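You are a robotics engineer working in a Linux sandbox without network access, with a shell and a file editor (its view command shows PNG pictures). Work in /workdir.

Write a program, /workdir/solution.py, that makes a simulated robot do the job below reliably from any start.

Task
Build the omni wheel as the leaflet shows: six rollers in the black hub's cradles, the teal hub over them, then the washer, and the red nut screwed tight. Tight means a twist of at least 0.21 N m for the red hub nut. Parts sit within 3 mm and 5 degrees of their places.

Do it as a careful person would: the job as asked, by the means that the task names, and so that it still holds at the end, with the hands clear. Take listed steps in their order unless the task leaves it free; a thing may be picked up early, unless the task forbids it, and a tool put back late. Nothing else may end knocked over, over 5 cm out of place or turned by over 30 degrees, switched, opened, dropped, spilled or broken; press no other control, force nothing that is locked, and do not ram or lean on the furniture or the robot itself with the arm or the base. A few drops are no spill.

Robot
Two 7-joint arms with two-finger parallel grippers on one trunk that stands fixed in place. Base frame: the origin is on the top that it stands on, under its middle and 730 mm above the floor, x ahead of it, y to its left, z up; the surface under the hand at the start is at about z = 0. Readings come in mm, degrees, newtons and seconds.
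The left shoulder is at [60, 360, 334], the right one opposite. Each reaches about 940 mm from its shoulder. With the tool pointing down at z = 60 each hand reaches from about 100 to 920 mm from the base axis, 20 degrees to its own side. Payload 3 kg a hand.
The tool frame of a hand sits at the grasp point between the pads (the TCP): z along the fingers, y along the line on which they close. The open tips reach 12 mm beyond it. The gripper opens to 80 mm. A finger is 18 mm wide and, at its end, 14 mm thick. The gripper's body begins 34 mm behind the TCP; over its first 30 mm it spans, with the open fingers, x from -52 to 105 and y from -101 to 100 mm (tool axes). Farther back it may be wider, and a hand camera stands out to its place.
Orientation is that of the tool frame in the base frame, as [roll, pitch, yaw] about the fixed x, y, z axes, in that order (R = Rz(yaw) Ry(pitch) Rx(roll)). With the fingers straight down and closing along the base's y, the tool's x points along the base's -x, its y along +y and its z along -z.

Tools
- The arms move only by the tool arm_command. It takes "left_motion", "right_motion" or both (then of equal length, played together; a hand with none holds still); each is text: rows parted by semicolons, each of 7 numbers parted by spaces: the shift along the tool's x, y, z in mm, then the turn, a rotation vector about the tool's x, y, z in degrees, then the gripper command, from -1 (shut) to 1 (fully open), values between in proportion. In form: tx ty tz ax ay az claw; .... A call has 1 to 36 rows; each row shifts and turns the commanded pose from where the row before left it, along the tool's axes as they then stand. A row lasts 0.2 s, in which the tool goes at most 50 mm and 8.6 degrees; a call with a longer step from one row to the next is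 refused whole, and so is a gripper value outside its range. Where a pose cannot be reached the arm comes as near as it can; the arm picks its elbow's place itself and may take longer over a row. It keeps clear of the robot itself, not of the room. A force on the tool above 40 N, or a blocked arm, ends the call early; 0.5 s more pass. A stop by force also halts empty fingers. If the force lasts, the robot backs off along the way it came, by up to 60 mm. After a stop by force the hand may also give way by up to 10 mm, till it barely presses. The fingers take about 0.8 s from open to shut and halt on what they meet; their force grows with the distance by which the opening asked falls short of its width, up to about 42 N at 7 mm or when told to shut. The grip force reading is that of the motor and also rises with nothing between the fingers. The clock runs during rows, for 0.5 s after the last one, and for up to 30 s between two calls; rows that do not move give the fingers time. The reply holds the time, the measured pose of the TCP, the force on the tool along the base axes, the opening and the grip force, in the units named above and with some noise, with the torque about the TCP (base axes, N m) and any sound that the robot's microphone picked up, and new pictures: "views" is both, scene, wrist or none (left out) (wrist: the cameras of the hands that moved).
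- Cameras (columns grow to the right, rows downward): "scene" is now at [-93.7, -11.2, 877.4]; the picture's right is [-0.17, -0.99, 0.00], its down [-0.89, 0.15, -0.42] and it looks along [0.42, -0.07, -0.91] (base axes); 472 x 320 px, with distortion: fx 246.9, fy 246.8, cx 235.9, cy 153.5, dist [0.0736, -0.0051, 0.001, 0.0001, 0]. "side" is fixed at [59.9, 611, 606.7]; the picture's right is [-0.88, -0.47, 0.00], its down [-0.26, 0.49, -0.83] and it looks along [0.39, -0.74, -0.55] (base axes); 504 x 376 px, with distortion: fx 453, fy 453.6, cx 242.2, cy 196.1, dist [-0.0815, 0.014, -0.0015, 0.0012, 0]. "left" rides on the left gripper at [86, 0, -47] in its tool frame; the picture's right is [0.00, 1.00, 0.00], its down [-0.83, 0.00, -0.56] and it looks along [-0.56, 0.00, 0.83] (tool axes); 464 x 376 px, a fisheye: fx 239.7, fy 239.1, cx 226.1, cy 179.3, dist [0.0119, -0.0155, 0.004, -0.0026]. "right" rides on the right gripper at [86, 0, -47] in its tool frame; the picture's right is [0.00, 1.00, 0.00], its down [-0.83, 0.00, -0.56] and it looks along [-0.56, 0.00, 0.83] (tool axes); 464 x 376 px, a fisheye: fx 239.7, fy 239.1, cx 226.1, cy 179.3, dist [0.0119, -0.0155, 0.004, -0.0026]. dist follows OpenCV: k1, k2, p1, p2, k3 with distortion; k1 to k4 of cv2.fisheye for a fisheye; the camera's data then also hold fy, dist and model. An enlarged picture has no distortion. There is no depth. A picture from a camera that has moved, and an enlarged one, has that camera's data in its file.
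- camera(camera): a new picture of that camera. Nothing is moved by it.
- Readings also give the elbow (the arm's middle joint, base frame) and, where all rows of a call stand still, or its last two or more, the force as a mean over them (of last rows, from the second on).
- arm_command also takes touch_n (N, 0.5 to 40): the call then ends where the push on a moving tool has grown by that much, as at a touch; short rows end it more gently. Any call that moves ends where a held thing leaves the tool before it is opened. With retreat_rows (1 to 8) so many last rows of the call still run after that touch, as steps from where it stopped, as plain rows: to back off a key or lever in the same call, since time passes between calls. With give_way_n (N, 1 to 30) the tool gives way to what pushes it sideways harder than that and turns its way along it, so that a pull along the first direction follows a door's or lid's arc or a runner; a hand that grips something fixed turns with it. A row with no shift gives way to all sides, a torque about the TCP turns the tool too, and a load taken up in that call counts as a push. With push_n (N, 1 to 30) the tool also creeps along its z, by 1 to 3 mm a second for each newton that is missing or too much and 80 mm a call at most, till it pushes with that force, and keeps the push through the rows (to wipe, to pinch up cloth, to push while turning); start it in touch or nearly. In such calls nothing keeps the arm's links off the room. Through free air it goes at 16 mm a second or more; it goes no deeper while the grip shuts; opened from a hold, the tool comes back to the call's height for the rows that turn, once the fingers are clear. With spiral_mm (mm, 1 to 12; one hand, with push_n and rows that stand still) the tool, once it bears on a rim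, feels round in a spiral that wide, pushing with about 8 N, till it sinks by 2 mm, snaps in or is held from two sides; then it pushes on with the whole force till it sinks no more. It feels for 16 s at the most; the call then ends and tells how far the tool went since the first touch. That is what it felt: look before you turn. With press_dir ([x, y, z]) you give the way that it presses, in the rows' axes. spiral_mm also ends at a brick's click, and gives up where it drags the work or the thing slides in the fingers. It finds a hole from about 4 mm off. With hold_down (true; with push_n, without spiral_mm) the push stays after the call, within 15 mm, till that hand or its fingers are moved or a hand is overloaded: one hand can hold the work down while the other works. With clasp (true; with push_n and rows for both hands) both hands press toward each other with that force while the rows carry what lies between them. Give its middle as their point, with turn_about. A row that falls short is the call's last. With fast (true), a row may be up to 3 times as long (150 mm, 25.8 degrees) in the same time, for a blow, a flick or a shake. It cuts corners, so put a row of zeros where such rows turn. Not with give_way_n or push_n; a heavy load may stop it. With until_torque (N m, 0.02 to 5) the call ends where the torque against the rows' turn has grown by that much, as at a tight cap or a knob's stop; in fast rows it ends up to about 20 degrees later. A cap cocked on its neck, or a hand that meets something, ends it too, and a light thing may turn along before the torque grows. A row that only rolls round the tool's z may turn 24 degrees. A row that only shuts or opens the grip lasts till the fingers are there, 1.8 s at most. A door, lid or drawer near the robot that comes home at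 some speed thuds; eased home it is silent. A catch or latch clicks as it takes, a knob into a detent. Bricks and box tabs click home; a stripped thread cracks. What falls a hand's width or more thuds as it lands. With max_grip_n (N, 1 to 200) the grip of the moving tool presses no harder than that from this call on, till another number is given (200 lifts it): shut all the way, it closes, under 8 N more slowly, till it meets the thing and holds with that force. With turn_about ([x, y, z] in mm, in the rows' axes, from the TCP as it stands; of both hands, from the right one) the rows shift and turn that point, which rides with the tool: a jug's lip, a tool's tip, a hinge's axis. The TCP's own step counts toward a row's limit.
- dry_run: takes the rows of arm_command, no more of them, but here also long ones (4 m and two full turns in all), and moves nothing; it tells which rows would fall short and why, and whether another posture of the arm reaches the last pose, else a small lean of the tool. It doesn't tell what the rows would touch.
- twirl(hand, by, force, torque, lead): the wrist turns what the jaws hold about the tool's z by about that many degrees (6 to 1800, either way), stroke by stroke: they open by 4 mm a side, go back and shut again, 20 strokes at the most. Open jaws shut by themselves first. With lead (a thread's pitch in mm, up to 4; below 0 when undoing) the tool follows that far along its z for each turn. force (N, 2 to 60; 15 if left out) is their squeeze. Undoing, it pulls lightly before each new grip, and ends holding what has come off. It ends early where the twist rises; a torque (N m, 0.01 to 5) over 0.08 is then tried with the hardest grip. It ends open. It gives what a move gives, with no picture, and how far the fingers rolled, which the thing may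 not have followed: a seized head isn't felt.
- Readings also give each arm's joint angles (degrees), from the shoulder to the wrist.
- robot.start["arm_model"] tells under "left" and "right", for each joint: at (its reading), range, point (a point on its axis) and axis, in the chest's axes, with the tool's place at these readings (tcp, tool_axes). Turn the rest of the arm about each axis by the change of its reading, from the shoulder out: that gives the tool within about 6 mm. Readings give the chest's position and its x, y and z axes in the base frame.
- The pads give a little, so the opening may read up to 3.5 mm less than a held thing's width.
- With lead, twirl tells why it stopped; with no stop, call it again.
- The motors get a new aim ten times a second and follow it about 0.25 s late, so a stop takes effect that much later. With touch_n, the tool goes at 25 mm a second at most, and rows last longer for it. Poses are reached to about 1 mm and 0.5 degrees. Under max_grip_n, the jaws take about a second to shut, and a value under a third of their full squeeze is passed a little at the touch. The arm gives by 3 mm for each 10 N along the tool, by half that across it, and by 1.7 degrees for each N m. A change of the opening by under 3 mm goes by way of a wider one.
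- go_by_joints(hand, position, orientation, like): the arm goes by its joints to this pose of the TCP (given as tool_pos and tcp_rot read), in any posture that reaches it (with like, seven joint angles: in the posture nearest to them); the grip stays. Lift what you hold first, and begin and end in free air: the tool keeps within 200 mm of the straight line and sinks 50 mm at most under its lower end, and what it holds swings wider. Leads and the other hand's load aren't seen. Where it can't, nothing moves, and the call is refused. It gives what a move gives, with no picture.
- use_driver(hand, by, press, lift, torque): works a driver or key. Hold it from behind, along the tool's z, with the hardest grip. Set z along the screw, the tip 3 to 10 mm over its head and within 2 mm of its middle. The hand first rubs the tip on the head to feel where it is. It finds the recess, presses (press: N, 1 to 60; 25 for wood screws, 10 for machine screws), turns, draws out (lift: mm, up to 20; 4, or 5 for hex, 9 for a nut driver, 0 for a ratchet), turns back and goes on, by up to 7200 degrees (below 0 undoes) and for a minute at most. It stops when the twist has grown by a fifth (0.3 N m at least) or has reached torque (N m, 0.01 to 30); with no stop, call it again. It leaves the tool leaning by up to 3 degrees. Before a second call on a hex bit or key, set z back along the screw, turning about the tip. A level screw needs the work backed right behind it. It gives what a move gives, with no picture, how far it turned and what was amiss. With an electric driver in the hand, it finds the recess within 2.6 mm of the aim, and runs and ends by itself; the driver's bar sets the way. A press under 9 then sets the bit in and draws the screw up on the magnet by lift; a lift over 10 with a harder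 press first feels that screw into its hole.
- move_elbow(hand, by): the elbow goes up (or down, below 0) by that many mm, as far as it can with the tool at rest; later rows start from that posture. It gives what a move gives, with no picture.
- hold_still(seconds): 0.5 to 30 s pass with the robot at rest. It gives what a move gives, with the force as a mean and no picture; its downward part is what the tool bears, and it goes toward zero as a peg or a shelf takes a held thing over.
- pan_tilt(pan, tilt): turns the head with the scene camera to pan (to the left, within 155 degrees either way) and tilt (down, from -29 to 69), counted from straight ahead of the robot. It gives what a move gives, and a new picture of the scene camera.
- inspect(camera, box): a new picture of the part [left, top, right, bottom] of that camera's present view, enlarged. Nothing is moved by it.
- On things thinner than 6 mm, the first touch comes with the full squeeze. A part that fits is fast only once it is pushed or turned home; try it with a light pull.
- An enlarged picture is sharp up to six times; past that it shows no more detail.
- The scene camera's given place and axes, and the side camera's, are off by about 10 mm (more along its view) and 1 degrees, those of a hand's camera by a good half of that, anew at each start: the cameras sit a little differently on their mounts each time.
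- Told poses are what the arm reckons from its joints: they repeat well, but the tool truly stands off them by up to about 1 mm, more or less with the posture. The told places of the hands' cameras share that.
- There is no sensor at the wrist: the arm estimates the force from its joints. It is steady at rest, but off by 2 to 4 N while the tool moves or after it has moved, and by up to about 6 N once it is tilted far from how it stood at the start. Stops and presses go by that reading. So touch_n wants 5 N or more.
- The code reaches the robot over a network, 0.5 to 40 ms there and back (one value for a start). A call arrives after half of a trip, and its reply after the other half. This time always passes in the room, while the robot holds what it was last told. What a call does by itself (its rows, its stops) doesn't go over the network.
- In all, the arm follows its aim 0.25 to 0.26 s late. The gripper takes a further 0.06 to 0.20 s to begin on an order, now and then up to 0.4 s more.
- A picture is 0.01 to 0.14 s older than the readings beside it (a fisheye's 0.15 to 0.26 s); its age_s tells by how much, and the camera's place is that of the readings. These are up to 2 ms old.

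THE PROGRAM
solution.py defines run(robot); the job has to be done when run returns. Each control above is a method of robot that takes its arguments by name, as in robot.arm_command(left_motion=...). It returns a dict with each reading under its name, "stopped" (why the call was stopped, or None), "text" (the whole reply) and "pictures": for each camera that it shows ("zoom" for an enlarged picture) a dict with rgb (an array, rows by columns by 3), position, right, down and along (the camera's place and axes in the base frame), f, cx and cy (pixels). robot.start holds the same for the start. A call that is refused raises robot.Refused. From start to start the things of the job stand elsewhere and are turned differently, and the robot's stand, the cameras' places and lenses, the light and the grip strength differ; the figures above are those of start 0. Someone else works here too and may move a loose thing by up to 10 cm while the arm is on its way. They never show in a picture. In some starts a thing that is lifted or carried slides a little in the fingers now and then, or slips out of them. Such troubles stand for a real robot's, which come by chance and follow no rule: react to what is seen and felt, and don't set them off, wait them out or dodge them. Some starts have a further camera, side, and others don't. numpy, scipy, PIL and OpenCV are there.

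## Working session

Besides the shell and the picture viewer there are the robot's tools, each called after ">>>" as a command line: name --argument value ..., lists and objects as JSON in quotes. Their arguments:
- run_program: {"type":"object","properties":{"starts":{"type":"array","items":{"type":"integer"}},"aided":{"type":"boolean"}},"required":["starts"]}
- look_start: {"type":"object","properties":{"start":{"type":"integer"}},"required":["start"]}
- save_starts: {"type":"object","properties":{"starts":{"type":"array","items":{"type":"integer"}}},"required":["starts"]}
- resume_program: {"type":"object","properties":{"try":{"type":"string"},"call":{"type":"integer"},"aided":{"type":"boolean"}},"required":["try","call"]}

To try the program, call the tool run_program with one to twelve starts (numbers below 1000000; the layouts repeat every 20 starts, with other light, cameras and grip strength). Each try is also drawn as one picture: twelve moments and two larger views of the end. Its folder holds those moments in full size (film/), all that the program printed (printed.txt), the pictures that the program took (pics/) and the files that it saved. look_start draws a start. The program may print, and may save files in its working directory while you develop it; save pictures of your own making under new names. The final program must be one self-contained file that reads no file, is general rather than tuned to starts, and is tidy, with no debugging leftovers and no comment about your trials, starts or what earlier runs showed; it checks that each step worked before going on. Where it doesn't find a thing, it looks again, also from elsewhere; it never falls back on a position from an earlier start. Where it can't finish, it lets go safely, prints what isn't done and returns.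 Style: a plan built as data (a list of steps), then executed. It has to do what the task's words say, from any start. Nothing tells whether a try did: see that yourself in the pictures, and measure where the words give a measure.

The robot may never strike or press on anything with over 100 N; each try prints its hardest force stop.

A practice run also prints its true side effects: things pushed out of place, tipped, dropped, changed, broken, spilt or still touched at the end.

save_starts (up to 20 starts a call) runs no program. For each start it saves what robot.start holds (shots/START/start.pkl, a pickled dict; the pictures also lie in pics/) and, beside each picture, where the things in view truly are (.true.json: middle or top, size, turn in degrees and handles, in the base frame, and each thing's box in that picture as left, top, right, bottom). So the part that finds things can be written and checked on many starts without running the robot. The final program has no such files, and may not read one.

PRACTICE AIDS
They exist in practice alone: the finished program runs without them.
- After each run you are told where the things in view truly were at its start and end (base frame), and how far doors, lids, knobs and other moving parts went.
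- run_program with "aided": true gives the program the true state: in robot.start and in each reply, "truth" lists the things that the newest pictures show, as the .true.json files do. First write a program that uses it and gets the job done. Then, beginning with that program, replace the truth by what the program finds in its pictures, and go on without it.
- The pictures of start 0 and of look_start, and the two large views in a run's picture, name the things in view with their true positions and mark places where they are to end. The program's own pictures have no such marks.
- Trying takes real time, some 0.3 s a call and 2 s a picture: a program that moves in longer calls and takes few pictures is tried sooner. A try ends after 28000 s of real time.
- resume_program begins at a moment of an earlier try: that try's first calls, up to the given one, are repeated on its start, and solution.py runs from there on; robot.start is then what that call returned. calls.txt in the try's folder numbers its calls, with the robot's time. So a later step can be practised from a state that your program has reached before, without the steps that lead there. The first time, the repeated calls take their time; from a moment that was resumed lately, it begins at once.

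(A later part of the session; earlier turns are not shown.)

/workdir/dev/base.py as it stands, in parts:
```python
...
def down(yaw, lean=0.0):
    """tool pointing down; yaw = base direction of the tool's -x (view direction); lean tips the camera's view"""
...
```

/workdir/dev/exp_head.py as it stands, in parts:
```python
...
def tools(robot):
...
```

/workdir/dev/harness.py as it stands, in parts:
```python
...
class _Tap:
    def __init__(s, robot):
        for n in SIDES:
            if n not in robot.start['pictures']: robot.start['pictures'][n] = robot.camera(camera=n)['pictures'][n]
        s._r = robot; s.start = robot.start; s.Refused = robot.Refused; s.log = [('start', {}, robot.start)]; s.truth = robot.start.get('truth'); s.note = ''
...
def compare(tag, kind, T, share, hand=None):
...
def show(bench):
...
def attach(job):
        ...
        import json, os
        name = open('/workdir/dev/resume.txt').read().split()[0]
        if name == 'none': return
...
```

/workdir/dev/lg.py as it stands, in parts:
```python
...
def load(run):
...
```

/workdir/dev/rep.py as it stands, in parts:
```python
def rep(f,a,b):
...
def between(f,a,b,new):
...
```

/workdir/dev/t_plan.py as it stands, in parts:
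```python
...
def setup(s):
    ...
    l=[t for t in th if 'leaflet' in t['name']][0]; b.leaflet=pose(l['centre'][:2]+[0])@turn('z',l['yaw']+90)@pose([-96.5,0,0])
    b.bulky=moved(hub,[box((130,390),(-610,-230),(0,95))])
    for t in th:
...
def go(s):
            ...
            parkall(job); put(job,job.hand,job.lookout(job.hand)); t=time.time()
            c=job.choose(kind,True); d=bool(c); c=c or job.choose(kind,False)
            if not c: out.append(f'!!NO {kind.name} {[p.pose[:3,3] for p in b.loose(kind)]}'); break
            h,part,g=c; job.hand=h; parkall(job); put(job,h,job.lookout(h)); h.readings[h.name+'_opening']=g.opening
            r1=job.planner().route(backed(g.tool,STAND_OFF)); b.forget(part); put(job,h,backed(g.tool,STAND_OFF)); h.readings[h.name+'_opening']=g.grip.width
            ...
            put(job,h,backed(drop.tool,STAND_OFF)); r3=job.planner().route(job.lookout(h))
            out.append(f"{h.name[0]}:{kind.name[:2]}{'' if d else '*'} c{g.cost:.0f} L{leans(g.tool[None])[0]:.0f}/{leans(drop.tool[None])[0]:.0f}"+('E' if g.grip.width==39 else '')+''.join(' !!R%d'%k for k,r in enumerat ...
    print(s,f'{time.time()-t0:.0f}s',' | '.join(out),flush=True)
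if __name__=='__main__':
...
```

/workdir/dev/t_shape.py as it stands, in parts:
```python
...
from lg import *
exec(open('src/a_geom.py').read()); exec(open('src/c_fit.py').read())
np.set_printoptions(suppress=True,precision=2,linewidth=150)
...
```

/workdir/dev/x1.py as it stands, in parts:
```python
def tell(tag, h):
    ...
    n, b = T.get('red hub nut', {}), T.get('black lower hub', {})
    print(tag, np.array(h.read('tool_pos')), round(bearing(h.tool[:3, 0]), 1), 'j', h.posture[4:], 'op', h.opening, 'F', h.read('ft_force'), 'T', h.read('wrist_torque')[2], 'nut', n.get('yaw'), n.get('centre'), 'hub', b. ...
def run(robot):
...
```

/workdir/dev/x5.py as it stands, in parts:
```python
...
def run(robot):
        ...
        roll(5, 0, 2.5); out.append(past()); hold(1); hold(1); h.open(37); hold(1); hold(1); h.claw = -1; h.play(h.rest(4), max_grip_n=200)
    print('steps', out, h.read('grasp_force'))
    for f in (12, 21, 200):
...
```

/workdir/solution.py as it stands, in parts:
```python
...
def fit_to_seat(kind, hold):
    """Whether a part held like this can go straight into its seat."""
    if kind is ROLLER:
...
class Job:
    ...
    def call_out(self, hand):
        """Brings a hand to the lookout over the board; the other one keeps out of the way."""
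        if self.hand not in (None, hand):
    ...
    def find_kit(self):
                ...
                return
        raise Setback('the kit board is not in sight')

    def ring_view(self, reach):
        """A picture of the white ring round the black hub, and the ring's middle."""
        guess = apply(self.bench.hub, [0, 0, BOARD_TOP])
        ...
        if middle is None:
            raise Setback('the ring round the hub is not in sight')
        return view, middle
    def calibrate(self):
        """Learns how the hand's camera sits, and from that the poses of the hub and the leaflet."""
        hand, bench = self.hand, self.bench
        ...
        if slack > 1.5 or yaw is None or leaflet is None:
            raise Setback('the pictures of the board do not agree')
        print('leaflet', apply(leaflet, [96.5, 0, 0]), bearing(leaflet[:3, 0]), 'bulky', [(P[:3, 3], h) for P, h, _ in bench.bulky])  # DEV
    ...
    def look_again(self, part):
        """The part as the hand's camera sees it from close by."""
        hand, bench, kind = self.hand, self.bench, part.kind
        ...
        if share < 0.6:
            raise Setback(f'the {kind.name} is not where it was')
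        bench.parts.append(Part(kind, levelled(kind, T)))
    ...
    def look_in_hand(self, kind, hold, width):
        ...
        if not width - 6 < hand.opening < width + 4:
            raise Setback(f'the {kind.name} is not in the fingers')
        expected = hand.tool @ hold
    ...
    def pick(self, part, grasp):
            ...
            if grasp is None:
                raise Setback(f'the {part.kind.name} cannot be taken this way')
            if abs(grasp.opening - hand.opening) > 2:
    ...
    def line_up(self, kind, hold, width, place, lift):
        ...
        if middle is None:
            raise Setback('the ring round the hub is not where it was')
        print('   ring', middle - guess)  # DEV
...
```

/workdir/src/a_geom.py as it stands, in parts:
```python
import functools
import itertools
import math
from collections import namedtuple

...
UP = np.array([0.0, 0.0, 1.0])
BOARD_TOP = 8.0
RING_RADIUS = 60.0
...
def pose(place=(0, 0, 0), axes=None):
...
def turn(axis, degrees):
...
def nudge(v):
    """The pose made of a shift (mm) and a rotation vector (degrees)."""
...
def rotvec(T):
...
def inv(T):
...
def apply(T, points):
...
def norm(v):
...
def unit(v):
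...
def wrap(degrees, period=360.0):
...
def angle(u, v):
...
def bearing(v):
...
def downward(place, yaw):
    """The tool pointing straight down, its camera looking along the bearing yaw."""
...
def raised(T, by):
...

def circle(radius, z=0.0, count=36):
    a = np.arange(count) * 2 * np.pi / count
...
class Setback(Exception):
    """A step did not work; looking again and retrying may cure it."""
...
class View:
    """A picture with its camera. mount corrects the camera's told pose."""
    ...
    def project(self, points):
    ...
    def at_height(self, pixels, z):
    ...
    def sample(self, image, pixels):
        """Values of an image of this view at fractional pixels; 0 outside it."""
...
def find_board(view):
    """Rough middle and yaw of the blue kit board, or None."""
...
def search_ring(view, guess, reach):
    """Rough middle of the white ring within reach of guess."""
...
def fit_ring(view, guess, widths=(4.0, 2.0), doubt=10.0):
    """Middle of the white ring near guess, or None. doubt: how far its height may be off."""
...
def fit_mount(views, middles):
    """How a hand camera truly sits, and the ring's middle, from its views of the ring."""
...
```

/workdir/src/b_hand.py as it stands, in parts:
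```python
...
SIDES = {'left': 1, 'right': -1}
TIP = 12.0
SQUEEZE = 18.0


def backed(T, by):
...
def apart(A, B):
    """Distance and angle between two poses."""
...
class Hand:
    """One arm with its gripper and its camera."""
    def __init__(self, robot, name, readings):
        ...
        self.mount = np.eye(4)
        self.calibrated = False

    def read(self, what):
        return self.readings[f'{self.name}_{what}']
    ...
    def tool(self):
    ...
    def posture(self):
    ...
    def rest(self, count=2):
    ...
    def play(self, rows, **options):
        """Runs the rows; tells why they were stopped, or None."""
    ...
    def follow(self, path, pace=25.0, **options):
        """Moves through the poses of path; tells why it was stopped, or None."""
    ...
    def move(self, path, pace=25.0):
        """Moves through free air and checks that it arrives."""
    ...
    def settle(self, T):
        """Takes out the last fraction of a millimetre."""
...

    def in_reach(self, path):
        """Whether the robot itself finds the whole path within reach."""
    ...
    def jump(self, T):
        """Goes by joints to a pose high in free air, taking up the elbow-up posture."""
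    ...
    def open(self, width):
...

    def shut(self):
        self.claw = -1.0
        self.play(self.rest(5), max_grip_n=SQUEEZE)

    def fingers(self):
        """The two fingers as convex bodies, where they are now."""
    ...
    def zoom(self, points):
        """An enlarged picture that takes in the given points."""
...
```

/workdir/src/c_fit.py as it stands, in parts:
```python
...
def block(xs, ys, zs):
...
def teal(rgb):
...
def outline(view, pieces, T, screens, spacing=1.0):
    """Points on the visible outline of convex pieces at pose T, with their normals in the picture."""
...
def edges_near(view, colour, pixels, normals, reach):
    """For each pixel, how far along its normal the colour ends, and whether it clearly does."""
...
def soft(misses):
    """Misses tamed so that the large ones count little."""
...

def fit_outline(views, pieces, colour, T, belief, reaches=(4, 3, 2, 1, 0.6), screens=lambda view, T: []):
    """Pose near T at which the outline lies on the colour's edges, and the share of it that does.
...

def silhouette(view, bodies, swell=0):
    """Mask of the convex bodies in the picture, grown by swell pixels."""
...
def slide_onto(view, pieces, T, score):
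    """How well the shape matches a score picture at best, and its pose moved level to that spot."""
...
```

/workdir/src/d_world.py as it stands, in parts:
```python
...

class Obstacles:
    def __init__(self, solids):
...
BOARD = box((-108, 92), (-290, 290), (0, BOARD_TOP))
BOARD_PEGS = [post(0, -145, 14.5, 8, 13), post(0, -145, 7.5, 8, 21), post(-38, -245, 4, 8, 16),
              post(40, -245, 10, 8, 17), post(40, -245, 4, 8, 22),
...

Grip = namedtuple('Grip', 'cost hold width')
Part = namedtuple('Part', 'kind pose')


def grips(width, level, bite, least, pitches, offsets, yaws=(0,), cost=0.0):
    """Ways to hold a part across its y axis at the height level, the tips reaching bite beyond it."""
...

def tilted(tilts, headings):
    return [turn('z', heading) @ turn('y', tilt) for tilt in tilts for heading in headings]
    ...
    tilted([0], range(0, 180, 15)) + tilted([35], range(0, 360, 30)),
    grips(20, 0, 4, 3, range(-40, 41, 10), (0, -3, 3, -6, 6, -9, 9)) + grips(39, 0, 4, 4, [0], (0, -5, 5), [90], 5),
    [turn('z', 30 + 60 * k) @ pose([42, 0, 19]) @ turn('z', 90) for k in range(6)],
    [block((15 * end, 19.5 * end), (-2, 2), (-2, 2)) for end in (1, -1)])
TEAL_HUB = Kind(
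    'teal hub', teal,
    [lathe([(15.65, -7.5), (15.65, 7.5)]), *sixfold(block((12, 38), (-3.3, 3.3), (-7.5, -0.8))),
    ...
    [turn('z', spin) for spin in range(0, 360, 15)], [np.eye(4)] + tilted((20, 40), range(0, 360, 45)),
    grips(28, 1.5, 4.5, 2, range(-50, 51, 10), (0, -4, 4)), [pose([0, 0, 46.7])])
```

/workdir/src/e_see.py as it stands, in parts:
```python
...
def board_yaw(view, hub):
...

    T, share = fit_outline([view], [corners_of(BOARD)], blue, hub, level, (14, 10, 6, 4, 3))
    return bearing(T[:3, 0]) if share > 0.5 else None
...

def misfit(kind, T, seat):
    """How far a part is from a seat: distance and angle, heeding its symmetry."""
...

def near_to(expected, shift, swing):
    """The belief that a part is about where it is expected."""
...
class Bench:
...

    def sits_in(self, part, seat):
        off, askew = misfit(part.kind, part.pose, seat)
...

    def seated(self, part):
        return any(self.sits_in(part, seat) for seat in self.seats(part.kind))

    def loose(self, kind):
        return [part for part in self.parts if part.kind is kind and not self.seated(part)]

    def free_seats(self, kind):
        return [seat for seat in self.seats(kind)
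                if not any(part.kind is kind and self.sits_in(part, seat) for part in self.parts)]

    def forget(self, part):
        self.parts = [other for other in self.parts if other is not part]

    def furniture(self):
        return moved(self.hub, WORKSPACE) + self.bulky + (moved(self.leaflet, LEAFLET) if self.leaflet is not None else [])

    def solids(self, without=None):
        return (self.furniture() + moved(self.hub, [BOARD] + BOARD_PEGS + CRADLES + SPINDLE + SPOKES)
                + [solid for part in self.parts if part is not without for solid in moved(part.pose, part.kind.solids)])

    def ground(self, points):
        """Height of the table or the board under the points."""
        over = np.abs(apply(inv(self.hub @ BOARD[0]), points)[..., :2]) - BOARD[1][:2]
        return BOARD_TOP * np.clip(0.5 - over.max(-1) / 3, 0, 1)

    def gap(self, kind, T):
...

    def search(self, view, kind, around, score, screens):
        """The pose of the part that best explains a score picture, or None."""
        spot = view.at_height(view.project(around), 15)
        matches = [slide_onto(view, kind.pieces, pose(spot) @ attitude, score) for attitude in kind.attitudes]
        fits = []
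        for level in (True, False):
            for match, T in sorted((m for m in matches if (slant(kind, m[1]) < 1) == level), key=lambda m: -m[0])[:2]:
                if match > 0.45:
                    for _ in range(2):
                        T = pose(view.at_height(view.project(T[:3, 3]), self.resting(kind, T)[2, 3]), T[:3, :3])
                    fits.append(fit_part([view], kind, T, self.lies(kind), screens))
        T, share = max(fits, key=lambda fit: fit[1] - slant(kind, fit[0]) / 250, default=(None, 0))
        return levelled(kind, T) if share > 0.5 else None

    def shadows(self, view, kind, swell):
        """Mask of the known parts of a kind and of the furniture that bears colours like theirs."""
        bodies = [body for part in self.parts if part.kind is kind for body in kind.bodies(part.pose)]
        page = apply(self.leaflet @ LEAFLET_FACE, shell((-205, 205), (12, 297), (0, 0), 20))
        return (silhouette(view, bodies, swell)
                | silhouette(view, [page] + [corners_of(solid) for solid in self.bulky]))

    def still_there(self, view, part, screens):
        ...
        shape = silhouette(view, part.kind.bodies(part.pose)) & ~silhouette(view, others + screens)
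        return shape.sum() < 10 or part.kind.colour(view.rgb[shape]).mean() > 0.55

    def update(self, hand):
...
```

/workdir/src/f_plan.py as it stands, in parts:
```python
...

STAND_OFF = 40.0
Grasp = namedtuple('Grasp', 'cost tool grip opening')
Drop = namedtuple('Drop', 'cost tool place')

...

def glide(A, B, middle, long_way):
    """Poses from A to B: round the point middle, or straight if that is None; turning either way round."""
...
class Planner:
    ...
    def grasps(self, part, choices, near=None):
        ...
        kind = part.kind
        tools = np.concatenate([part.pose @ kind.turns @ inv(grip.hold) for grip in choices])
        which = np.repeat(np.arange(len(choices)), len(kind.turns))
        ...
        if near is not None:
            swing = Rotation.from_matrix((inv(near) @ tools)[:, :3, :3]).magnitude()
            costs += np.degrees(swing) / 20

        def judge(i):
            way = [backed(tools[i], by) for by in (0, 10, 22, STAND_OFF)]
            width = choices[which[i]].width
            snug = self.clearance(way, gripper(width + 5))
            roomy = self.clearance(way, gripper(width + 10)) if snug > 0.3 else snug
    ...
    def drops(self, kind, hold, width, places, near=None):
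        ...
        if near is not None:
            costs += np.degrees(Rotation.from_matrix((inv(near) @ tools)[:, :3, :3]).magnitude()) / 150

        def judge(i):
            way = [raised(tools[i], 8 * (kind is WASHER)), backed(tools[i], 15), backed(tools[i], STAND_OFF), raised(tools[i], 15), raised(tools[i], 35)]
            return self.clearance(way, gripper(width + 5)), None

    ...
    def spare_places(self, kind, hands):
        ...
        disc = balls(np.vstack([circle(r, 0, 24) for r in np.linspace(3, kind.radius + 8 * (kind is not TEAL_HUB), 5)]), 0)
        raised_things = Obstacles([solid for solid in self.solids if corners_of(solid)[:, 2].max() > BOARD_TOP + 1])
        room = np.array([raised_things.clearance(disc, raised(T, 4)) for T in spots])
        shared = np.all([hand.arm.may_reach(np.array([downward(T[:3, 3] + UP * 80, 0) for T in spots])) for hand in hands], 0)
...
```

```bash
cd /workdir && cp -r src src_old && cat > /tmp/e.py <<'E'
import sys; sys.path.insert(0,'/workdir/dev')
from rep import *
# ---- geometry
rep('a_geom.py','''def circle(''','''def swung(T, degrees):
    """The pose turned on the spot about the upright."""
    return pose(T[:3, 3], (turn('z', degrees) @ T)[:3, :3])


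def circle(''')
# ---- hand
rep('b_hand.py','''        self.calibrated = False
''','''        self.calibrated = False
        self.failed_grasps = []
''')
rep('b_hand.py','''    def in_reach(''','''    def roll(self, by, rate=24.0, sink=0.0, **options):
        """Rolls about the tool's z while going sink mm along it; tells whether a rising twist stopped it."""
        count = max(1, math.ceil(abs(by) / rate))
        stopped = self.play([[0, 0, sink / count, 0, 0, by / count, self.claw]] * count + self.rest(), **options)
        if stopped and 'torque grew' not in stopped:
            raise Setback(f'the {self.name} hand was stopped ({stopped})')
        return bool(stopped)

    def in_reach(''')
rep('b_hand.py','''    def shut(self):
        self.claw = -1.0
        self.play(self.rest(5), max_grip_n=SQUEEZE)
''','''    def shut(self, force):
        self.claw = -1.0
        self.play(self.rest(5), max_grip_n=force)

    def holds(self, width):
        return self.claw == -1 and width - 6 < self.opening < width + 4
''')
rep('b_hand.py','SQUEEZE = 18.0\n','')
# ---- single view outline fit
between('c_fit.py','def fit_outline(','def silhouette(','''def fit_outline(view, pieces, colour, T, belief, reaches, screens=lambda T: []):
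    """Pose near T at which the outline lies on the colour's edges, and the share of it that does.

    belief(T) gives further misses, in standard deviations; reaches are the search widths in mm."""
    share = 0.0
    for reach in reaches:
        scale = view.focal[0] / norm(T[:3, 3] - view.eye)
        points, normals = outline(view, pieces, T, screens(T))
        if len(points) < 12:
            return T, 0.0
        pixels = view.project(apply(T, points))
        offsets, clear = edges_near(view, colour, pixels, normals, reach * scale)
        if clear.sum() < 12:
            return T, 0.0
        seen = pixels + normals * offsets[:, None]

        def misses(x):
            across = ((view.project(apply(T @ nudge(x), points)) - seen) * normals).sum(1)
            return (across[clear] + x[6]) / max(0.3 * reach * scale, 0.6)

        def softened(x):
            return np.r_[soft(misses(x)), belief(T @ nudge(x)), x[:6] / 50, x[6] / 0.3]

        x = least_squares(softened, np.zeros(7), max_nfev=8).x
        share = (np.abs(misses(x)) < 2).sum() / len(points)
        T = T @ nudge(x)
    return T, share


''')
# ---- parts
rep('d_world.py',"Grip = namedtuple('Grip', 'cost hold width')\n","Grip = namedtuple('Grip', 'cost hold width skew')\n")
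between('d_world.py','def grips(','def tilted(','''def grips(width, level, bite, least, pitches, offsets, yaws=(0,), cost=0.0, skews=(0,)):
    """Ways to hold a part across its y axis at the height level, the tips reaching bite beyond it.

    With a skew, the closing fingers first swing the part round by that angle."""
    return [Grip(cost + abs(pitch) / 10 + abs(offset) / 3 + abs(skew) / 15,
                 pose([offset, 0, TIP - max(least, bite - 9 * abs(math.sin(math.radians(pitch))))])
                 @ turn('y', 180 + pitch) @ turn('z', yaw) @ pose([0, 0, -level]), width, skew)
            for pitch in pitches for offset in offsets for yaw in yaws for skew in skews]


''')
rep('d_world.py','''    grips(20, 0, 4, 3, range(-40, 41, 10), (0, -3, 3, -6, 6, -9, 9)) + grips(39, 0, 4, 4, [0], (0, -5, 5), [90], 5),
''','''    grips(20, 0, 4, 3, range(-40, 41, 10), (0, -3, 3, -6, 6, -9, 9))
    + grips(20, 0, 1.3, 1.3, (0, -15, 15), (0, -6, 6), cost=7)
    + grips(39, 0, 4, 4, [0], (0, -5, 5), [90], cost=5) + grips(39, 0, 1.2, 1.2, [0], (0, -5, 5), [90], cost=9)
    + grips(20, 0, 4, 2, (0, -20, 20), [0], cost=9, skews=(-30, -15, 15, 30)),
''')
rep('d_world.py','[pose([0, 0, 46.7])])\n','[pose([0, 0, 54.2])])\nNUT_HOME = 46.5\nKINDS = [ROLLER, TEAL_HUB, WASHER, NUT]\n')
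rep('d_world.py','''BOARD_PEGS = [''','''BOARD_PEGS = [''')
# ---- seeing
rep('e_see.py','fit_outline([view], [corners_of','fit_outline(view, [corners_of')
between('e_see.py','def misfit(','def near_to(','''def sits_in(kind, T, seat):
    """Whether a part is in a seat, heeding its symmetry; the nut may be anywhere down its thread."""
    off, askew = T[:3, 3] - seat[:3, 3], angle(T[:3, kind.axis], seat[:3, kind.axis])
    if kind is NUT:
        return norm(off[:2]) < 4 and -11 < off[2] < 5 and askew < 20
    if kind is ROLLER:
        askew = min(askew, 180 - askew)
    if kind is TEAL_HUB:
        askew = max(askew, abs(wrap(bearing(T[:3, 0]) - bearing(seat[:3, 0]), 60)))
    return norm(off) < 2.4 and askew < (12 if kind is WASHER else 5)


def fit_part(view, kind, T, belief, screens, reaches=(4, 3, 2, 1, 0.6)):
    """The pose near T that best explains the picture, and how well it does, from 0 to about 1."""
    if kind is WASHER:
        ray = unit(T[:3, 3] - view.eye)
        starts = [pose(ray * further) @ T for further in (0, -3, 3)]
        T, match = fit_rims(view, WASHER_RIMS, starts, belief, screens, reaches[0])
        return T, match / 0.75
    return fit_outline(view, kind.pieces, kind.colour, T, belief, reaches,
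                       lambda at: [*screens, *(apply(at, pin) for pin in kind.pins)])


''')
between('e_see.py','    def sits_in(self','    def forget(','''    def seated(self, part):
        return any(sits_in(part.kind, part.pose, seat) for seat in self.seats(part.kind))

    def loose(self, kind):
        return [part for part in self.parts if part.kind is kind and not self.seated(part)]

    def free_seats(self, kind):
        return [seat for seat in self.seats(kind)
                if not any(part.kind is kind and sits_in(kind, part.pose, seat) for part in self.parts)]

    def filled(self, kind):
        return not self.free_seats(kind)

    def on_top(self, kind):
        """The topmost part on the black hub that belongs over this kind, in a list of one or none."""
        later = [part for part in self.parts if part.kind in KINDS[KINDS.index(kind) + 1:]
                 and norm((part.pose - self.hub)[:2, 3]) < 50 and part.pose[2, 3] > 24]
        return sorted(later, key=lambda part: part.pose[2, 3])[-1:]

    def near(self, places, reach, other_than):
        """The loose parts of other kinds that come within reach of one of the places."""
        return [part for kind in KINDS if kind is not other_than for part in self.loose(kind)
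                if any(norm((part.pose - T)[:2, 3]) < reach + kind.radius for T in places)]

''')
between('e_see.py','    def search(','    def shadows(','''    def search(self, view, kind, around, score, screens):
        """The pose of the part that best explains a score picture, or None."""
        spot = view.at_height(view.project(around), 15)
        matches = [slide_onto(view, kind.pieces, pose(spot) @ attitude, score) for attitude in kind.attitudes]
        fits = []
        for level in (True, False):
            for match, T in sorted((m for m in matches if (slant(kind, m[1]) < 1) == level), key=lambda m: -m[0])[:2]:
                if match > 0.45:
                    for _ in range(2):
                        T = pose(view.at_height(view.project(T[:3, 3]), self.resting(kind, T)[2, 3]), T[:3, :3])
                    fits.append(fit_part(view, kind, T, self.lies(kind), screens))
        for seat in self.free_seats(kind):
            shape = silhouette(view, kind.bodies(seat))
            if shape.any() and score[shape].mean() > 0.5:
                T, share = fit_part(view, kind, seat, near_to(seat, 1.5, 8), screens)
                fits.append((T, share * 1.15))
        T, share = max(fits, key=lambda fit: fit[1] - slant(kind, fit[0]) / 250, default=(None, 0))
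        return levelled(kind, T) if share > 0.5 else None

''')
rep('e_see.py','''        return shape.sum() < 10 or part.kind.colour(view.rgb[shape]).mean() > 0.55
''','''        return shape.sum() < 10 or part.kind.colour(view.rgb[shape]).mean() > (0.35 if self.seated(part) else 0.55)
''')
open('/workdir/src/e_see.py','a').write('''
    def washer_guesses(self, hand):
        """Yields poses at which the washer may be: on its post, on the hub, then wherever the ground shows such a disc."""
        yield self.hub @ WASHER_POST
        yield from self.seats(WASHER)
        taken = Obstacles([solid for solid in self.solids() if corners_of(solid)[:, 2].max() > BOARD_TOP + 1])
        tiles = block(range(-150, 151, 150), range(-420, 331, 150), [0])
        for tile in tiles[np.argsort(norm(tiles - WASHER_POST[:3, 3] / 2), kind='stable')]:
            spots = apply(self.hub, tile + block(np.arange(-78, 79, 1.5), np.arange(-78, 79, 1.5), [0]))
            spots[:, 2] = self.ground(spots) + 1.5
            view, middle = hand.zoom(spots[::50, None].repeat(4, 1).reshape(-1, 3) + np.tile(circle(20, count=4), (len(spots[::50]), 1))), spots.mean(0)
            points, normals = rim_points(view, WASHER_RIMS, pose(middle), [])
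            if len(points) < 30:
                continue
            field = slopes(view, max(0.7, 0.7 * view.focal[0] / norm(middle - view.eye)))
            scores = edge_strength(field, view.project(spots[:, None] + points[::3]), normals[::3]).mean(1)
            scores *= taken.distances(spots).min(0) > 3
            print('   tile', tile, scores.max().round(2), spots[scores.argmax()])  # DEV
            if scores.max() > 0.3:
                yield pose(spots[scores.argmax()])

    def find_washer(self, hand):
        for guess in self.washer_guesses(hand):
            view = hand.zoom(ball_about(guess[:3, 3], 30))
            T, share = fit_part(view, WASHER, guess, near_to(guess, 2, 6), hand.fingers(), [3])
            compare('find', WASHER, T, share)  # DEV
            if share > 0.6 and not tinted(view, T):
                self.parts.append(Part(WASHER, T))
                return
''')
rep('e_see.py','def near_to(','''def tinted(view, T):
    """Whether the teal hub shows where a washer at this pose would hide it."""
    return teal(view.sample(view.rgb, view.project(apply(T, circle(11, 1.5))))).mean() > 0.6


def near_to(''')
# ---- planner
rep('f_plan.py','''def glide(''','''def swings(T, tools):
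    """The angles between a pose and many others."""
    return np.degrees(Rotation.from_matrix((inv(T) @ tools)[:, :3, :3]).magnitude())


def glide(''')
rep('f_plan.py','part.pose @ kind.turns @ inv(grip.hold) for grip in choices','swung(part.pose, grip.skew) @ kind.turns @ inv(grip.hold) for grip in choices')
rep('f_plan.py','''            swing = Rotation.from_matrix((inv(near) @ tools)[:, :3, :3]).magnitude()
            costs += np.degrees(swing) / 20
''','''            costs += swings(near, tools) / 20
        for T in self.hand.failed_grasps:
            costs += 4 * ((norm(tools[:, :3, 3] - T[:3, 3]) < 15) & (swings(T, tools) < 25))
''')
rep('f_plan.py','width = choices[which[i]].width\n','width = choices[which[i]].width + abs(choices[which[i]].skew) / 2\n')
rep('f_plan.py','np.degrees(Rotation.from_matrix((inv(near) @ tools)[:, :3, :3]).magnitude()) / 150','swings(near, tools) / 150')
rep('f_plan.py','''            way = [raised(tools[i], 8 * (kind is WASHER)), backed(tools[i], 15), backed(tools[i], STAND_OFF), raised(tools[i], 15), raised(tools[i], 35)]
''','''            way = ([raised(tools[i], by) for by in (8 * (kind is WASHER), 15, 35)]
                   + [backed(tools[i], by) for by in (15, STAND_OFF)])
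''')
rep('f_plan.py','''        raised_things = Obstacles([solid for solid in self.solids if corners_of(solid)[:, 2].max() > BOARD_TOP + 1])
''','''        raised_things = Obstacles(standing(self.solids) + moved(self.bench.hub, [post(0, 0, HUB_ROOM, 0, 50)]))
''')
rep('f_plan.py','STAND_OFF = 40.0\n','STAND_OFF = 40.0\nHUB_ROOM = 78.0\n')
rep('e_see.py','Obstacles([solid for solid in self.solids() if corners_of(solid)[:, 2].max() > BOARD_TOP + 1])','Obstacles(standing(self.solids()))')
rep('d_world.py','class Obstacles:','''def standing(solids):
    """The solids that rise above the board."""
    return [solid for solid in solids if corners_of(solid)[:, 2].max() > BOARD_TOP + 1]


class Obstacles:''')
E
python3 /tmp/e.py && cat > src/g_job.py <<'E'


# ---------------------------------------------------------------- the job

SQUEEZE = 18.0
TIGHT = 0.21
TIGHTENING_SQUEEZE = 30.0
LEAD = 1.25
STROKE = 300.0
WOUND_BACK = 105.0
LOOKOUTS = [(75, 30, 0), (120, 170, 0), (75, -130, 0), (20, 100, -60)]
FEELERS = [(0, 0, 0), (0, 0, 0), (0, 0.8, 0), (0, -0.8, 0), (0.8, 0, 0), (-0.8, 0, 0), (0, 0, 3), (0, 0, -3)]
HOVER = {ROLLER: 15, TEAL_HUB: 35, WASHER: 25, NUT: 20}
SLACK = {ROLLER: 1.5, TEAL_HUB: 2.0, WASHER: 7.0, NUT: 3.0}
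Load = namedtuple('Load', 'kind hold width')


def fit_to_seat(kind, hold):
    """Whether a part held like this can go straight into its seat."""
    if kind is ROLLER:
        return abs(hold[1, 0]) < 0.3 and abs(hold[0, 3]) < 7.5
    return hold[2, 2] < 0


class Job:
    def __init__(self, robot):
        self.robot = robot
        readings = dict(robot.start)
        self.hands = [Hand(robot, name, readings) for name in SIDES]
        self.hand = None
        self.load = None
        self.bench = None
        self.setbacks = 0
        self.threaded = self.tight = self.finished = False
        attach(self)  # DEV

    # ---- moving about

    def other(self, hand):
        return next(h for h in self.hands if h is not hand)

    def planner(self, hand=None, without=None):
        hand = hand or self.hand
        return Planner(self.bench, hand, self.other(hand) if hand is self.hand else None, without)

    def lookout(self, hand):
        """Where the hand looks over the board from; each setback in a row gives another place."""
        x, y, yaw = LOOKOUTS[self.setbacks % len(LOOKOUTS)]
        return downward(self.bench.hub[:3, 3] + [x, y * hand.side, 350], yaw * hand.side) @ turn('y', 26)

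    def travel(self, goal):
        path = self.planner().route(goal)
        if path is None:
            raise Setback(f'the {self.hand.name} hand has no clear way')
        self.hand.move(path, 40)

    def rise(self, hand):
        """Takes a hand up into free air."""
        if hand.tool[2, 3] < 340:
            path = hand is self.hand and self.planner().route(self.lookout(hand))
            if path:
                hand.move(path, 40)
            else:
                hand.follow([raised(hand.tool, 360 - hand.tool[2, 3])], touch_n=15)

    def park(self, hand):
        self.rise(hand)
        hand.jump(downward([400, 360 * hand.side, 520], -90 * hand.side))
        if hand is self.hand:
            self.hand = None

    def call_out(self, hand):
        """Brings a hand to the lookout over the board; the other one keeps out of the way."""
        if self.hand not in (None, hand):
            self.park(self.hand)
        self.hand = hand
        self.rise(hand)
        hand.jump(self.lookout(hand))
        if not hand.calibrated:
            self.calibrate()
            self.call_out(hand)

    # ---- looking

    def find_kit(self):
        for hand in sorted(self.hands, key=lambda h: -h.tool[2, 3]):
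            self.park(hand)
        for pan, tilt in ((0, 64), (30, 60), (-30, 60)):
            view = View(self.robot.pan_tilt(pan=pan, tilt=tilt)['pictures']['scene'])
            board = find_board(view)
            if board is not None:
                self.bench = Bench(board @ pose([8, 0, 0]))
                self.bench.bulky = find_bulky(view, self.bench.hub)
                return
        raise Setback('the kit board is not in sight')

    def ring_view(self, reach):
        """A picture of the white ring round the black hub, and the ring's middle."""
        guess = apply(self.bench.hub, [0, 0, BOARD_TOP])
        view = self.hand.zoom(guess + circle(RING_RADIUS + reach))
        middle = fit_ring(view, search_ring(view, guess, reach))
        if middle is None:
            raise Setback('the ring round the hub is not in sight')
        return view, middle

    def calibrate(self):
        """Learns how the hand's camera sits, and from that the poses of the hub and the leaflet."""
        hand, bench = self.hand, self.bench
        hand.open(80)
        wide = hand.view()
        sightings = [self.ring_view(70)]
        bench.hub[:2, 3] = sightings[0][1][:2]
        if bench.leaflet is None:
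            bench.leaflet = find_leaflet(wide, bench.hub)
        if bench.leaflet is None:
            raise Setback('the leaflet is not in sight')
        out = (bench.hub[:3, 3] - hand.arm.points[1]) * [1, 1, 0]
        spot = bench.hub[:3, 3] + unit(out) * max(0, 385 - norm(out))
        for roll, height, further in ((-90, 150, 80), (-45, 90, 0), (0, 170, 0), (90, 150, 80), (170, 95, 0)):
            self.travel(downward(spot + UP * height + further * unit(out), bearing(out) - roll * hand.side))
            sightings.append(self.ring_view(25))
        hand.mount, middle, slack = fit_mount(*zip(*sightings))
        bench.hub[:2, 3] = middle[:2]
        wide.pose = wide.told @ hand.mount
        yaw, leaflet = board_yaw(wide, bench.hub), find_leaflet(wide, bench.hub)
        print(hand.name, 'mount', hand.mount[:3, 3], rotvec(hand.mount), 'hub', middle, round(slack, 2), 'yaw', yaw)  # DEV
        if slack > 1.5 or yaw is None or leaflet is None:
            raise Setback('the pictures of the board do not agree')
        bench.hub, bench.leaflet = pose(bench.hub[:3, 3]) @ turn('z', yaw), leaflet
        hand.calibrated = True

    def survey(self):
        """Looks over the whole board; after a round of setbacks, with the other hand."""
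        hand = self.hand or self.hands[0]
        self.call_out(self.other(hand) if self.setbacks and self.setbacks % len(LOOKOUTS) == 0 else hand)
        self.bench.update(self.hand)
        show(self.bench)  # DEV

    def look_at_hub(self):
        """Measures the hub's place from close by; tells how much higher than expected the board seems."""
        guess = apply(self.bench.hub, [0, 0, BOARD_TOP])
        middle = fit_ring(self.hand.zoom(guess + circle(RING_RADIUS + 6)), guess, doubt=0.3)
        if middle is None:
            self.hand.calibrated = False
            raise Setback('the ring round the hub is not where it was')
        self.bench.hub[:2, 3] = middle[:2]
        return middle[2] - BOARD_TOP

    def look_again(self, part):
        """The part as the hand's camera sees it from close by."""
        hand, bench, kind = self.hand, self.bench, part.kind
        view = hand.zoom(ball_about(part.pose[:3, 3], kind.radius + 12))
        belief = near_to(part.pose, 2, 10) if kind is WASHER else bench.lies(kind)
        T, share = fit_part(view, kind, part.pose, belief, hand.fingers())
        bench.forget(part)
        if share < 0.85 and kind is not WASHER:
            score = kind.colour(view.rgb) * ~bench.shadows(view, kind, 1)
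            found = bench.search(view, kind, part.pose[:3, 3], score, hand.fingers())
            if found is not None:
                T, share = max((T, share), fit_part(view, kind, found, belief, hand.fingers(), (1, 0.6)), key=lambda fit: fit[1])
        compare('close', kind, T, share)  # DEV
        if share < 0.6:
            raise Setback(f'the {kind.name} is not where it was')
        bench.parts.append(Part(kind, levelled(kind, T)))
        return bench.parts[-1]

    def look_in_hand(self):
        """Measures where the load sits in the tool's frame."""
        hand, (kind, hold, width) = self.hand, self.load
        if not hand.holds(width):
            raise Setback(f'the {kind.name} is not in the fingers')
        expected = hand.tool @ hold
        view = hand.zoom(ball_about(expected[:3, 3], kind.radius + 12))
        for reaches, shift, swing in (((4, 3, 2, 1, 0.6), 3, 8), ((9, 7, 5, 3, 2, 1, 0.6), 6, 20)):
            T, share = fit_part(view, kind, expected, near_to(expected, shift, swing), hand.fingers(), reaches)
            compare('held', kind, T, share, hand)  # DEV
            if share > 0.65:
                self.load = Load(kind, inv(hand.tool) @ T, width)
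                return
        raise Setback(f'the {kind.name} is not seen well in the fingers')

    def look_at_seat(self, kind, seat):
        """Checks that a part that was just let go of is in its seat."""
        view = self.hand.zoom(ball_about(seat[:3, 3], kind.radius + 8))
        T, share = fit_part(view, kind, seat, near_to(seat, 2, 10), self.hand.fingers())
        compare('seated', kind, T, share)  # DEV
        if share < 0.6 or (kind is WASHER and tinted(view, T)):
            raise Setback(f'the {kind.name} is not seen in its place')
        self.bench.parts.append(Part(kind, seat if sits_in(kind, T, seat) else levelled(kind, T)))
        if not self.bench.seated(self.bench.parts[-1]):
            raise Setback(f'the {kind.name} does not sit right')

    def look_at_nut(self):
        """Measures how high the nut is on its thread."""
        bench, seat = self.bench, self.bench.seats(NUT)[0]
        halfway = raised(seat, (NUT_HOME - seat[2, 3]) / 2)
        view = self.hand.zoom(ball_about(halfway[:3, 3], NUT.radius + 12))
        T, share = fit_part(view, NUT, halfway, near_to(halfway, np.array([0.2, 0.2, 6]), 3), self.hand.fingers())
        compare('nut', NUT, T, share)  # DEV
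        bench.parts = [part for part in bench.parts if part.kind is not NUT]
        if share < 0.6:
            raise Setback('the nut is not seen on its thread')
        bench.parts.append(Part(NUT, raised(seat, T[2, 3] - seat[2, 3])))
        return T[2, 3]

    # ---- choosing

    def choose(self, parts, direct):
        """The best hand, part and grasp for taking one of the parts to a seat, or else to a spare place, or None."""
        options = []
        for hand, part in itertools.product(sorted(self.hands, key=lambda h: h is not self.hand), parts):
            kind, planner, drops = part.kind, self.planner(hand, part), {}
            places = self.bench.free_seats(kind) if direct else planner.spare_places(kind, self.hands)
            choices = [grip for grip in kind.grips if not direct or fit_to_seat(kind, grip.hold)]
            for grasp in itertools.islice(planner.grasps(part, choices), 60 if places else 0):
                grip = grasp.grip
                if id(grip) not in drops:
                    drops[id(grip)] = next(planner.drops(kind, grip.hold, grip.width, places), None)
                if drops[id(grip)]:
                    options.append((grasp.cost + drops[id(grip)].cost + 2 * (hand is not self.hand), hand, part, grasp))
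                    break
            if options and options[-1][0] < 5:
                break
        return min(options, key=lambda option: option[0])[1:] if options else None

    def next_move(self, kind):
        """What to pick up next: a part for its seat if that can be done, else one to lay elsewhere first."""
        bench = self.bench
        wanted, covering = bench.loose(kind), bench.on_top(kind)
        if covering and self.threaded:
            raise Setback(f'the {kind.name} is missing under the nut')
        ways = [(covering, False)] if covering else [
            (wanted, True), (bench.near([bench.hub], HUB_ROOM, kind), False), (wanted, False),
            (bench.near([part.pose for part in wanted], 45, kind), False)]
        for parts, direct in ways:
            choice = self.choose(parts, direct)
            if choice:
                return choice
        raise Setback(f'neither hand can get at the {kind.name}')

    # ---- handling

    def approach(self, part, grasp):
        """Brings the open fingers before the part; tells the part as seen from there, and the grasp for it."""
        hand = self.hand
        hand.open(grasp.opening)
        for _ in range(4):
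            self.travel(backed(grasp.tool, STAND_OFF))
            part = self.look_again(part)
            planner = self.planner(without=part)
            grasp = next(itertools.chain(planner.grasps(part, [grasp.grip], hand.tool),
                                         planner.grasps(part, part.kind.grips, hand.tool)), None)
            if grasp is None:
                break
            if abs(grasp.opening - hand.opening) > 2:
                hand.open(grasp.opening)
            if max(apart(backed(grasp.tool, STAND_OFF), hand.tool)) < 15:
                return part, grasp
        raise Setback(f'the {part.kind.name} cannot be taken this way')

    def pick(self, part, grasp):
        hand, kind = self.hand, part.kind
        try:
            part, grasp = self.approach(part, grasp)
            hand.move([backed(grasp.tool, STAND_OFF), backed(grasp.tool, 22)], 10)
            hand.settle(backed(grasp.tool, 22))
            hand.follow([grasp.tool], 4, touch_n=8)
            self.bench.forget(part)
            if apart(hand.tool, grasp.tool)[0] > 2.5:
                raise Setback(f'the fingers met something on the way to the {kind.name}')
            hold = inv(hand.tool) @ swung(part.pose, grasp.grip.skew)
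            hand.shut(SQUEEZE)
            print('   gripped', round(hand.opening, 1), hand.read('grasp_force'))  # DEV
            if not hand.holds(grasp.grip.width):
                hand.open(grasp.opening)
                raise Setback(f'the fingers did not close on the {kind.name}')
            self.load = Load(kind, hold, grasp.grip.width)
            hand.move([backed(hand.tool, STAND_OFF)], 10)
            self.look_in_hand()
        except Setback:
            hand.failed_grasps.append(grasp.tool)
            raise

    def carry(self, places, height):
        """Brings the load to a height over one of the places; tells that place, or None if there is no way."""
        planner, (kind, hold, width) = self.planner(), self.load
        cloud = balls(apply(hold, kind.balls[:, :3]), 1.0)
        for drop in itertools.islice(planner.drops(kind, hold, width, places, self.hand.tool), 6 if places else 0):
            path = planner.route(raised(drop.tool, height), cloud)
            if path:
                self.hand.move(path, 40)
                return drop.place
        return None

    def let_go(self):
        self.hand.open(max(self.load.width, self.hand.opening) + 5)
        self.load = None
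        self.hand.move([backed(self.hand.tool, STAND_OFF)], 8)

    def lay_aside(self):
        hand, kind = self.hand, self.load.kind
        place = self.carry(self.planner().spare_places(kind, self.hands), 35)
        if place is None:
            raise Setback(f'there is no place to lay the {kind.name} down')
        with contextlib.suppress(Setback):
            self.look_in_hand()
        goal = place @ inv(self.load.hold)
        hand.move([raised(goal, 20)], 10)
        hand.follow([raised(goal, 0.3)], 3, touch_n=6)
        self.let_go()
        self.bench.parts.append(Part(kind, place))

    def set_in(self, place):
        """Lowers the load into its seat, trying a little to each side where it will not go down."""
        hand, bench, kind = self.hand, self.bench, self.load.kind
        on_hub = inv(bench.hub) @ place
        seat = min(kind.seats, key=lambda seat: norm((seat - on_hub)[:3, 3]))
        rise = self.look_at_hub()
        for x, y, yaw in FEELERS:
            self.look_in_hand()
            aim = bench.hub @ seat @ nudge([x, y, 0, 0, 0, yaw]) @ inv(seat) @ on_hub
            goal = raised(aim, rise) @ inv(self.load.hold)
            hand.move([raised(goal, HOVER[kind])], 5)
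            hand.settle(raised(goal, HOVER[kind]))
            hand.follow([raised(goal, -3)], 2, touch_n=7)
            print('   lowered', hand.tool[:3, 3] - goal[:3, 3], hand.read('ft_force'), 'lean', leans(goal[None]))  # DEV
            if not hand.holds(self.load.width):
                raise Setback(f'the {kind.name} slipped out of the fingers')
            if hand.tool[2, 3] - goal[2, 3] < SLACK[kind]:
                self.let_go()
                return self.look_at_seat(kind, bench.hub @ seat)
            hand.move([raised(goal, HOVER[kind] + 5)], 5)
        raise Setback(f'the {kind.name} will not go into its place')

    # ---- the steps

    def fit(self, kind):
        """Makes one move towards having all the parts of this kind in their seats."""
        bench = self.bench
        self.survey()
        if kind is WASHER and not any(part.kind is WASHER for part in bench.parts):
            bench.find_washer(self.hand)
        if bench.filled(kind) or not all(map(bench.filled, KINDS[:KINDS.index(kind)])):
            return
        if not bench.loose(kind):
            raise Setback(f'the {kind.name} is not in sight')
        hand, part, grasp = self.next_move(kind)
        print('plan', hand.name, part.kind.name, part.pose[:3, 3], 'cost', round(grasp.cost, 1), 'lean', leans(grasp.tool[None]), 'grip', round(grasp.grip.cost, 1), grasp.opening)  # DEV
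        if hand is not self.hand:
            self.call_out(hand)
        self.pick(part, grasp)
        ready = part.kind is kind and fit_to_seat(kind, self.load.hold)
        place = self.carry(bench.free_seats(kind), HOVER[kind] + 10) if ready else None
        if place is None:
            self.lay_aside()
        else:
            self.set_in(place)

    def take_nut(self, height, squeeze):
        """Winds the open hand back, and grips the nut, which stands at this height, squarely from above."""
        hand = self.hand
        hand.open(37)
        hand.roll(hand.posture[6] - WOUND_BACK)
        hand.settle(downward(self.bench.hub[:3, 3] + UP * (height + 9), bearing(-hand.tool[:3, 0])))
        hand.shut(squeeze)
        tell('take', hand)  # DEV
        if not hand.holds(28):
            raise Setback('the fingers did not close on the nut')

    def tighten(self):
        """Runs the nut down its thread, feels that it resists, and turns on until the pads slip."""
        bench = self.bench
        hand = max(self.hands, key=lambda h: norm(bench.hub[:2, 3] - h.arm.points[1][:2]))
        if hand is not self.hand or not hand.calibrated or self.setbacks:
            self.call_out(hand)
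        hand.open(37)
        self.travel(downward(bench.seats(NUT)[0][:3, 3] + UP * STAND_OFF, bearing(-hand.tool[:3, 0])))
        self.look_at_hub()
        height = float(np.clip(self.look_at_nut(), NUT_HOME, NUT.seats[0][2, 3]))
        hand.move([downward(bench.hub[:3, 3] + UP * (height + 25), bearing(-hand.tool[:3, 0]))], 10)
        self.threaded = True
        for _ in range(11):
            self.take_nut(height, SQUEEZE + 6)
            sink = min(LEAD * STROKE / 360, height - NUT_HOME)
            height -= sink
            if hand.roll(STROKE, sink=sink, until_torque=0.18):
                break
        resists = False
        for _ in range(4):
            self.take_nut(height, TIGHTENING_SQUEEZE)
            resists = resists or hand.roll(130, rate=4, until_torque=TIGHT)
            tell('felt %s' % resists, hand)  # DEV
            for _ in range(2):
                self.take_nut(height, TIGHTENING_SQUEEZE)
                hand.roll(75)
            if resists:
                break
        hand.open(37)
        hand.move([backed(hand.tool, STAND_OFF)], 8)
        if self.look_at_nut() > NUT_HOME + 2:
            raise Setback('the nut has not come down to the washer')
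        if not resists:
            raise Setback(f'the nut does not resist a twist of {TIGHT} N m')
        self.tight = True

    def finish(self):
        """Looks the wheel over once more and takes the hands away."""
        self.survey()
        self.park(self.hand)
        self.finished = True

    def recover(self):
        """Gets the hand empty and away from the parts."""
        hand = self.hand
        if hand is None:
            return
        if self.load and hand.opening > 5:
            try:
                return self.lay_aside()
            except Setback:
                if self.load and hand.opening > 5:
                    hand.follow([raised(hand.tool, TIP - hand.tool[2, 3])], 5, touch_n=6)
        self.load = None
        if hand.claw == -1:
            hand.open(hand.opening + 10 if hand.opening > 5 else 5)
        if self.planner().clearance([hand.tool], gripper(hand.opening)) < 15 or hand.tool[2, 3] < 40:
            hand.follow([backed(hand.tool, STAND_OFF)], 8, touch_n=15)


Step = namedtuple('Step', 'what done do moves')


def plan_for(job):
    def fitting(what, kind, moves):
        return Step(what, lambda: job.bench.filled(kind), lambda: job.fit(kind), moves)

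    return [
        Step('find the kit', lambda: job.bench is not None, job.find_kit, 3),
        fitting('six rollers in the cradles', ROLLER, 45),
        fitting('teal hub over the rollers', TEAL_HUB, 16),
        fitting('washer on the teal hub', WASHER, 16),
        fitting('red nut on the thread', NUT, 16),
        Step('nut screwed tight', lambda: job.tight, job.tighten, 4),
        Step('hands clear', lambda: job.finished, job.finish, 5),
    ]


def run(robot):
    """Always works on the first step that is not done, so a step that comes undone is taken up again."""
    job = Job(robot)
    plan = plan_for(job)
    moves = Counter()
    troubles = (Setback, robot.Refused)
    while True:
        step = next((step for step in plan if not step.done()), None)
        if step is None:
            print('The wheel is built and its nut is tight.')
            return
        if moves[step.what] == step.moves:
            break
        moves[step.what] += 1
        job.finished = False
        try:
            step.do()
            job.setbacks = 0
        except troubles as trouble:
            print(f'{step.what}: {trouble}')
            job.setbacks += 1
            with contextlib.suppress(*troubles):
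                job.recover()
    if job.hand is not None:
        with contextlib.suppress(*troubles):
            job.park(job.hand)
    print('Not done:', '; '.join(step.what for step in plan[plan.index(step):-1]) or step.what)
E
sed -i 's/^import functools/import contextlib\nimport functools/; s/from collections import namedtuple/from collections import Counter, namedtuple/' src/a_geom.py
cat >> dev/harness.py <<'E'
def tell(tag, h):
    T = {t['name']: t for t in (TAP.truth or [])}
    n, b = T.get('red hub nut', {}), T.get('black lower hub', {})
    print('   ', tag, h.read('tool_pos')[2], 'j7', h.posture[6], 'op', h.opening, h.read('grasp_force'), 'F', h.read('ft_force'), 'nut', n.get('yaw'), n.get('centre'), 'hub', b.get('yaw'), b.get('tilt'))
E
python3 - <<'E'
import re
f='/workdir/dev/t_plan.py'; s=open(f).read()
s=s.replace("box((130,390),(-610,-230),(0,95))","box((138,390),(-590,-248),(0,95))")
s=s.replace("c=job.choose(kind,True); d=bool(c); c=c or job.choose(kind,False)","c=job.choose(b.loose(kind),True); d=bool(c)\n            try: c=c or job.next_move(kind)\n            except Setback: pass")
s=s.replace("h,part,g=c;","h,part,g=c; k0=kind; kind=part.kind;").replace("if not r))\n","if not r)+('K' if g.grip.skew else '')); kind=k0\n")
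open(f,'w').write(s)
E
./build.sh; (OMP_NUM_THREADS=1 python3 dev/t_plan.py 9 12 15 13 2 > /tmp/a.txt 2>&1 & OMP_NUM_THREADS=1 python3 dev/t_plan.py 16 18 7 8 0 > /tmp/b.txt 2>&1; wait); cat /tmp/a.txt /tmp/b.txt
```

```text
1856 solution.py
9 14s r:ro c0 L0/8 | r:ro c3 L10/13 | r:ro c0 L0/8 | r:ro c4 L12/8 | r:ro c6 L11/11 | r:ro c11 L0/8K | r:te c1 L4/0 | l:wa c2 L10/10 | l:nu c2 L10/10
12 5s l:ro c1 L0/8 | l:ro c3 L11/13 | l:ro c1 L0/8 | l:ro c2 L0/8 | r:ro c0 L0/8 | r:ro c2 L10/13 | l:te c0 L0/0 | l:wa c0 L0/0 | l:nu c8 L30/30
15 12s l:ro c0 L0/8 | r:ro c2 L8/8 | r:ro c3 L12/8 | r:ro c3 L8/8 | r:ro c13 L8/8K | l:ro c17 L20/21K | l:te c0 L0/0 | l:wa c0 L0/0 | l:nu c0 L0/0
13 20s l:ro c0 L0/8 | r:ro c0 L0/8 | r:ro c2 L0/8 | r:ro c1 L0/8 | r:ro c15 L20/21K | l:te* c4 L12/20 | l:ro* c9 L16/0E | l:ro c0 L0/8 | l:te c0 L0/0 | l:wa c0 L0/0 | l:nu c0 L0/0
2 7s l:ro c3 L8/8 | l:ro c1 L0/8 | l:ro c0 L0/8 | r:ro c3 L12/8 | r:ro c4 L27/13 | l:ro c11 L32/30 | r:te c1 L6/0 | r:wa c1 L0/0 | r:nu c3 L10/10
16 28s l:ro c1 L0/8 | l:ro c0 L0/8 | r:ro c0 L0/8 | r:ro c2 L0/4 | r:ro c3 L12/8 | l:te* c1 L6/0 | l:ro c13 L0/8K | l:te c0 L0/0 | l:wa c0 L0/0 | l:nu c0 L0/0
18 36s l:ro c3 L11/13 | l:ro c0 L0/8 | l:ro c3 L11/13 | r:ro c3 L12/8 | r:ro* c5 L0/0E | r:ro c1 L0/8 | r:ro* c11 L0/0E | r:ro c1 L0/8 | l:te c0 L5/0 !!R1 | l:wa c0 L0/0 | l:nu c4 L8/10
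7 28s l:ro c3 L11/13 | l:ro c1 L0/8 | l:ro c4 L4/8 | r:ro c0 L0/8 | r:ro* c5 L0/0E | r:ro c0 L0/8 | r:ro* c9 L12/0E | r:ro c0 L0/8 | r:te c3 L10/10 | r:wa c1 L0/0 | r:nu c1 L0/0
8 8s l:ro c2 L0/4 | r:ro c0 L0/8 | r:ro c2 L0/8 | r:ro c2 L8/8 | r:ro c0 L0/8 | r:ro c11 L0/4 | r:te c1 L4/0 | r:wa c1 L0/0 | l:nu c0 L0/0
0 37s l:ro c0 L0/8 | r:ro c0 L0/8 | r:ro c0 L0/8 | r:ro* c5 L0/0E | r:ro c1 L0/8 | r:ro* c5 L0/0E | r:ro c1 L0/8 | r:ro* c6 L0/0E | r:ro c1 L0/8 | l:te c0 L0/0 | l:wa c0 L0/0 | l:nu c4 L20/20
```

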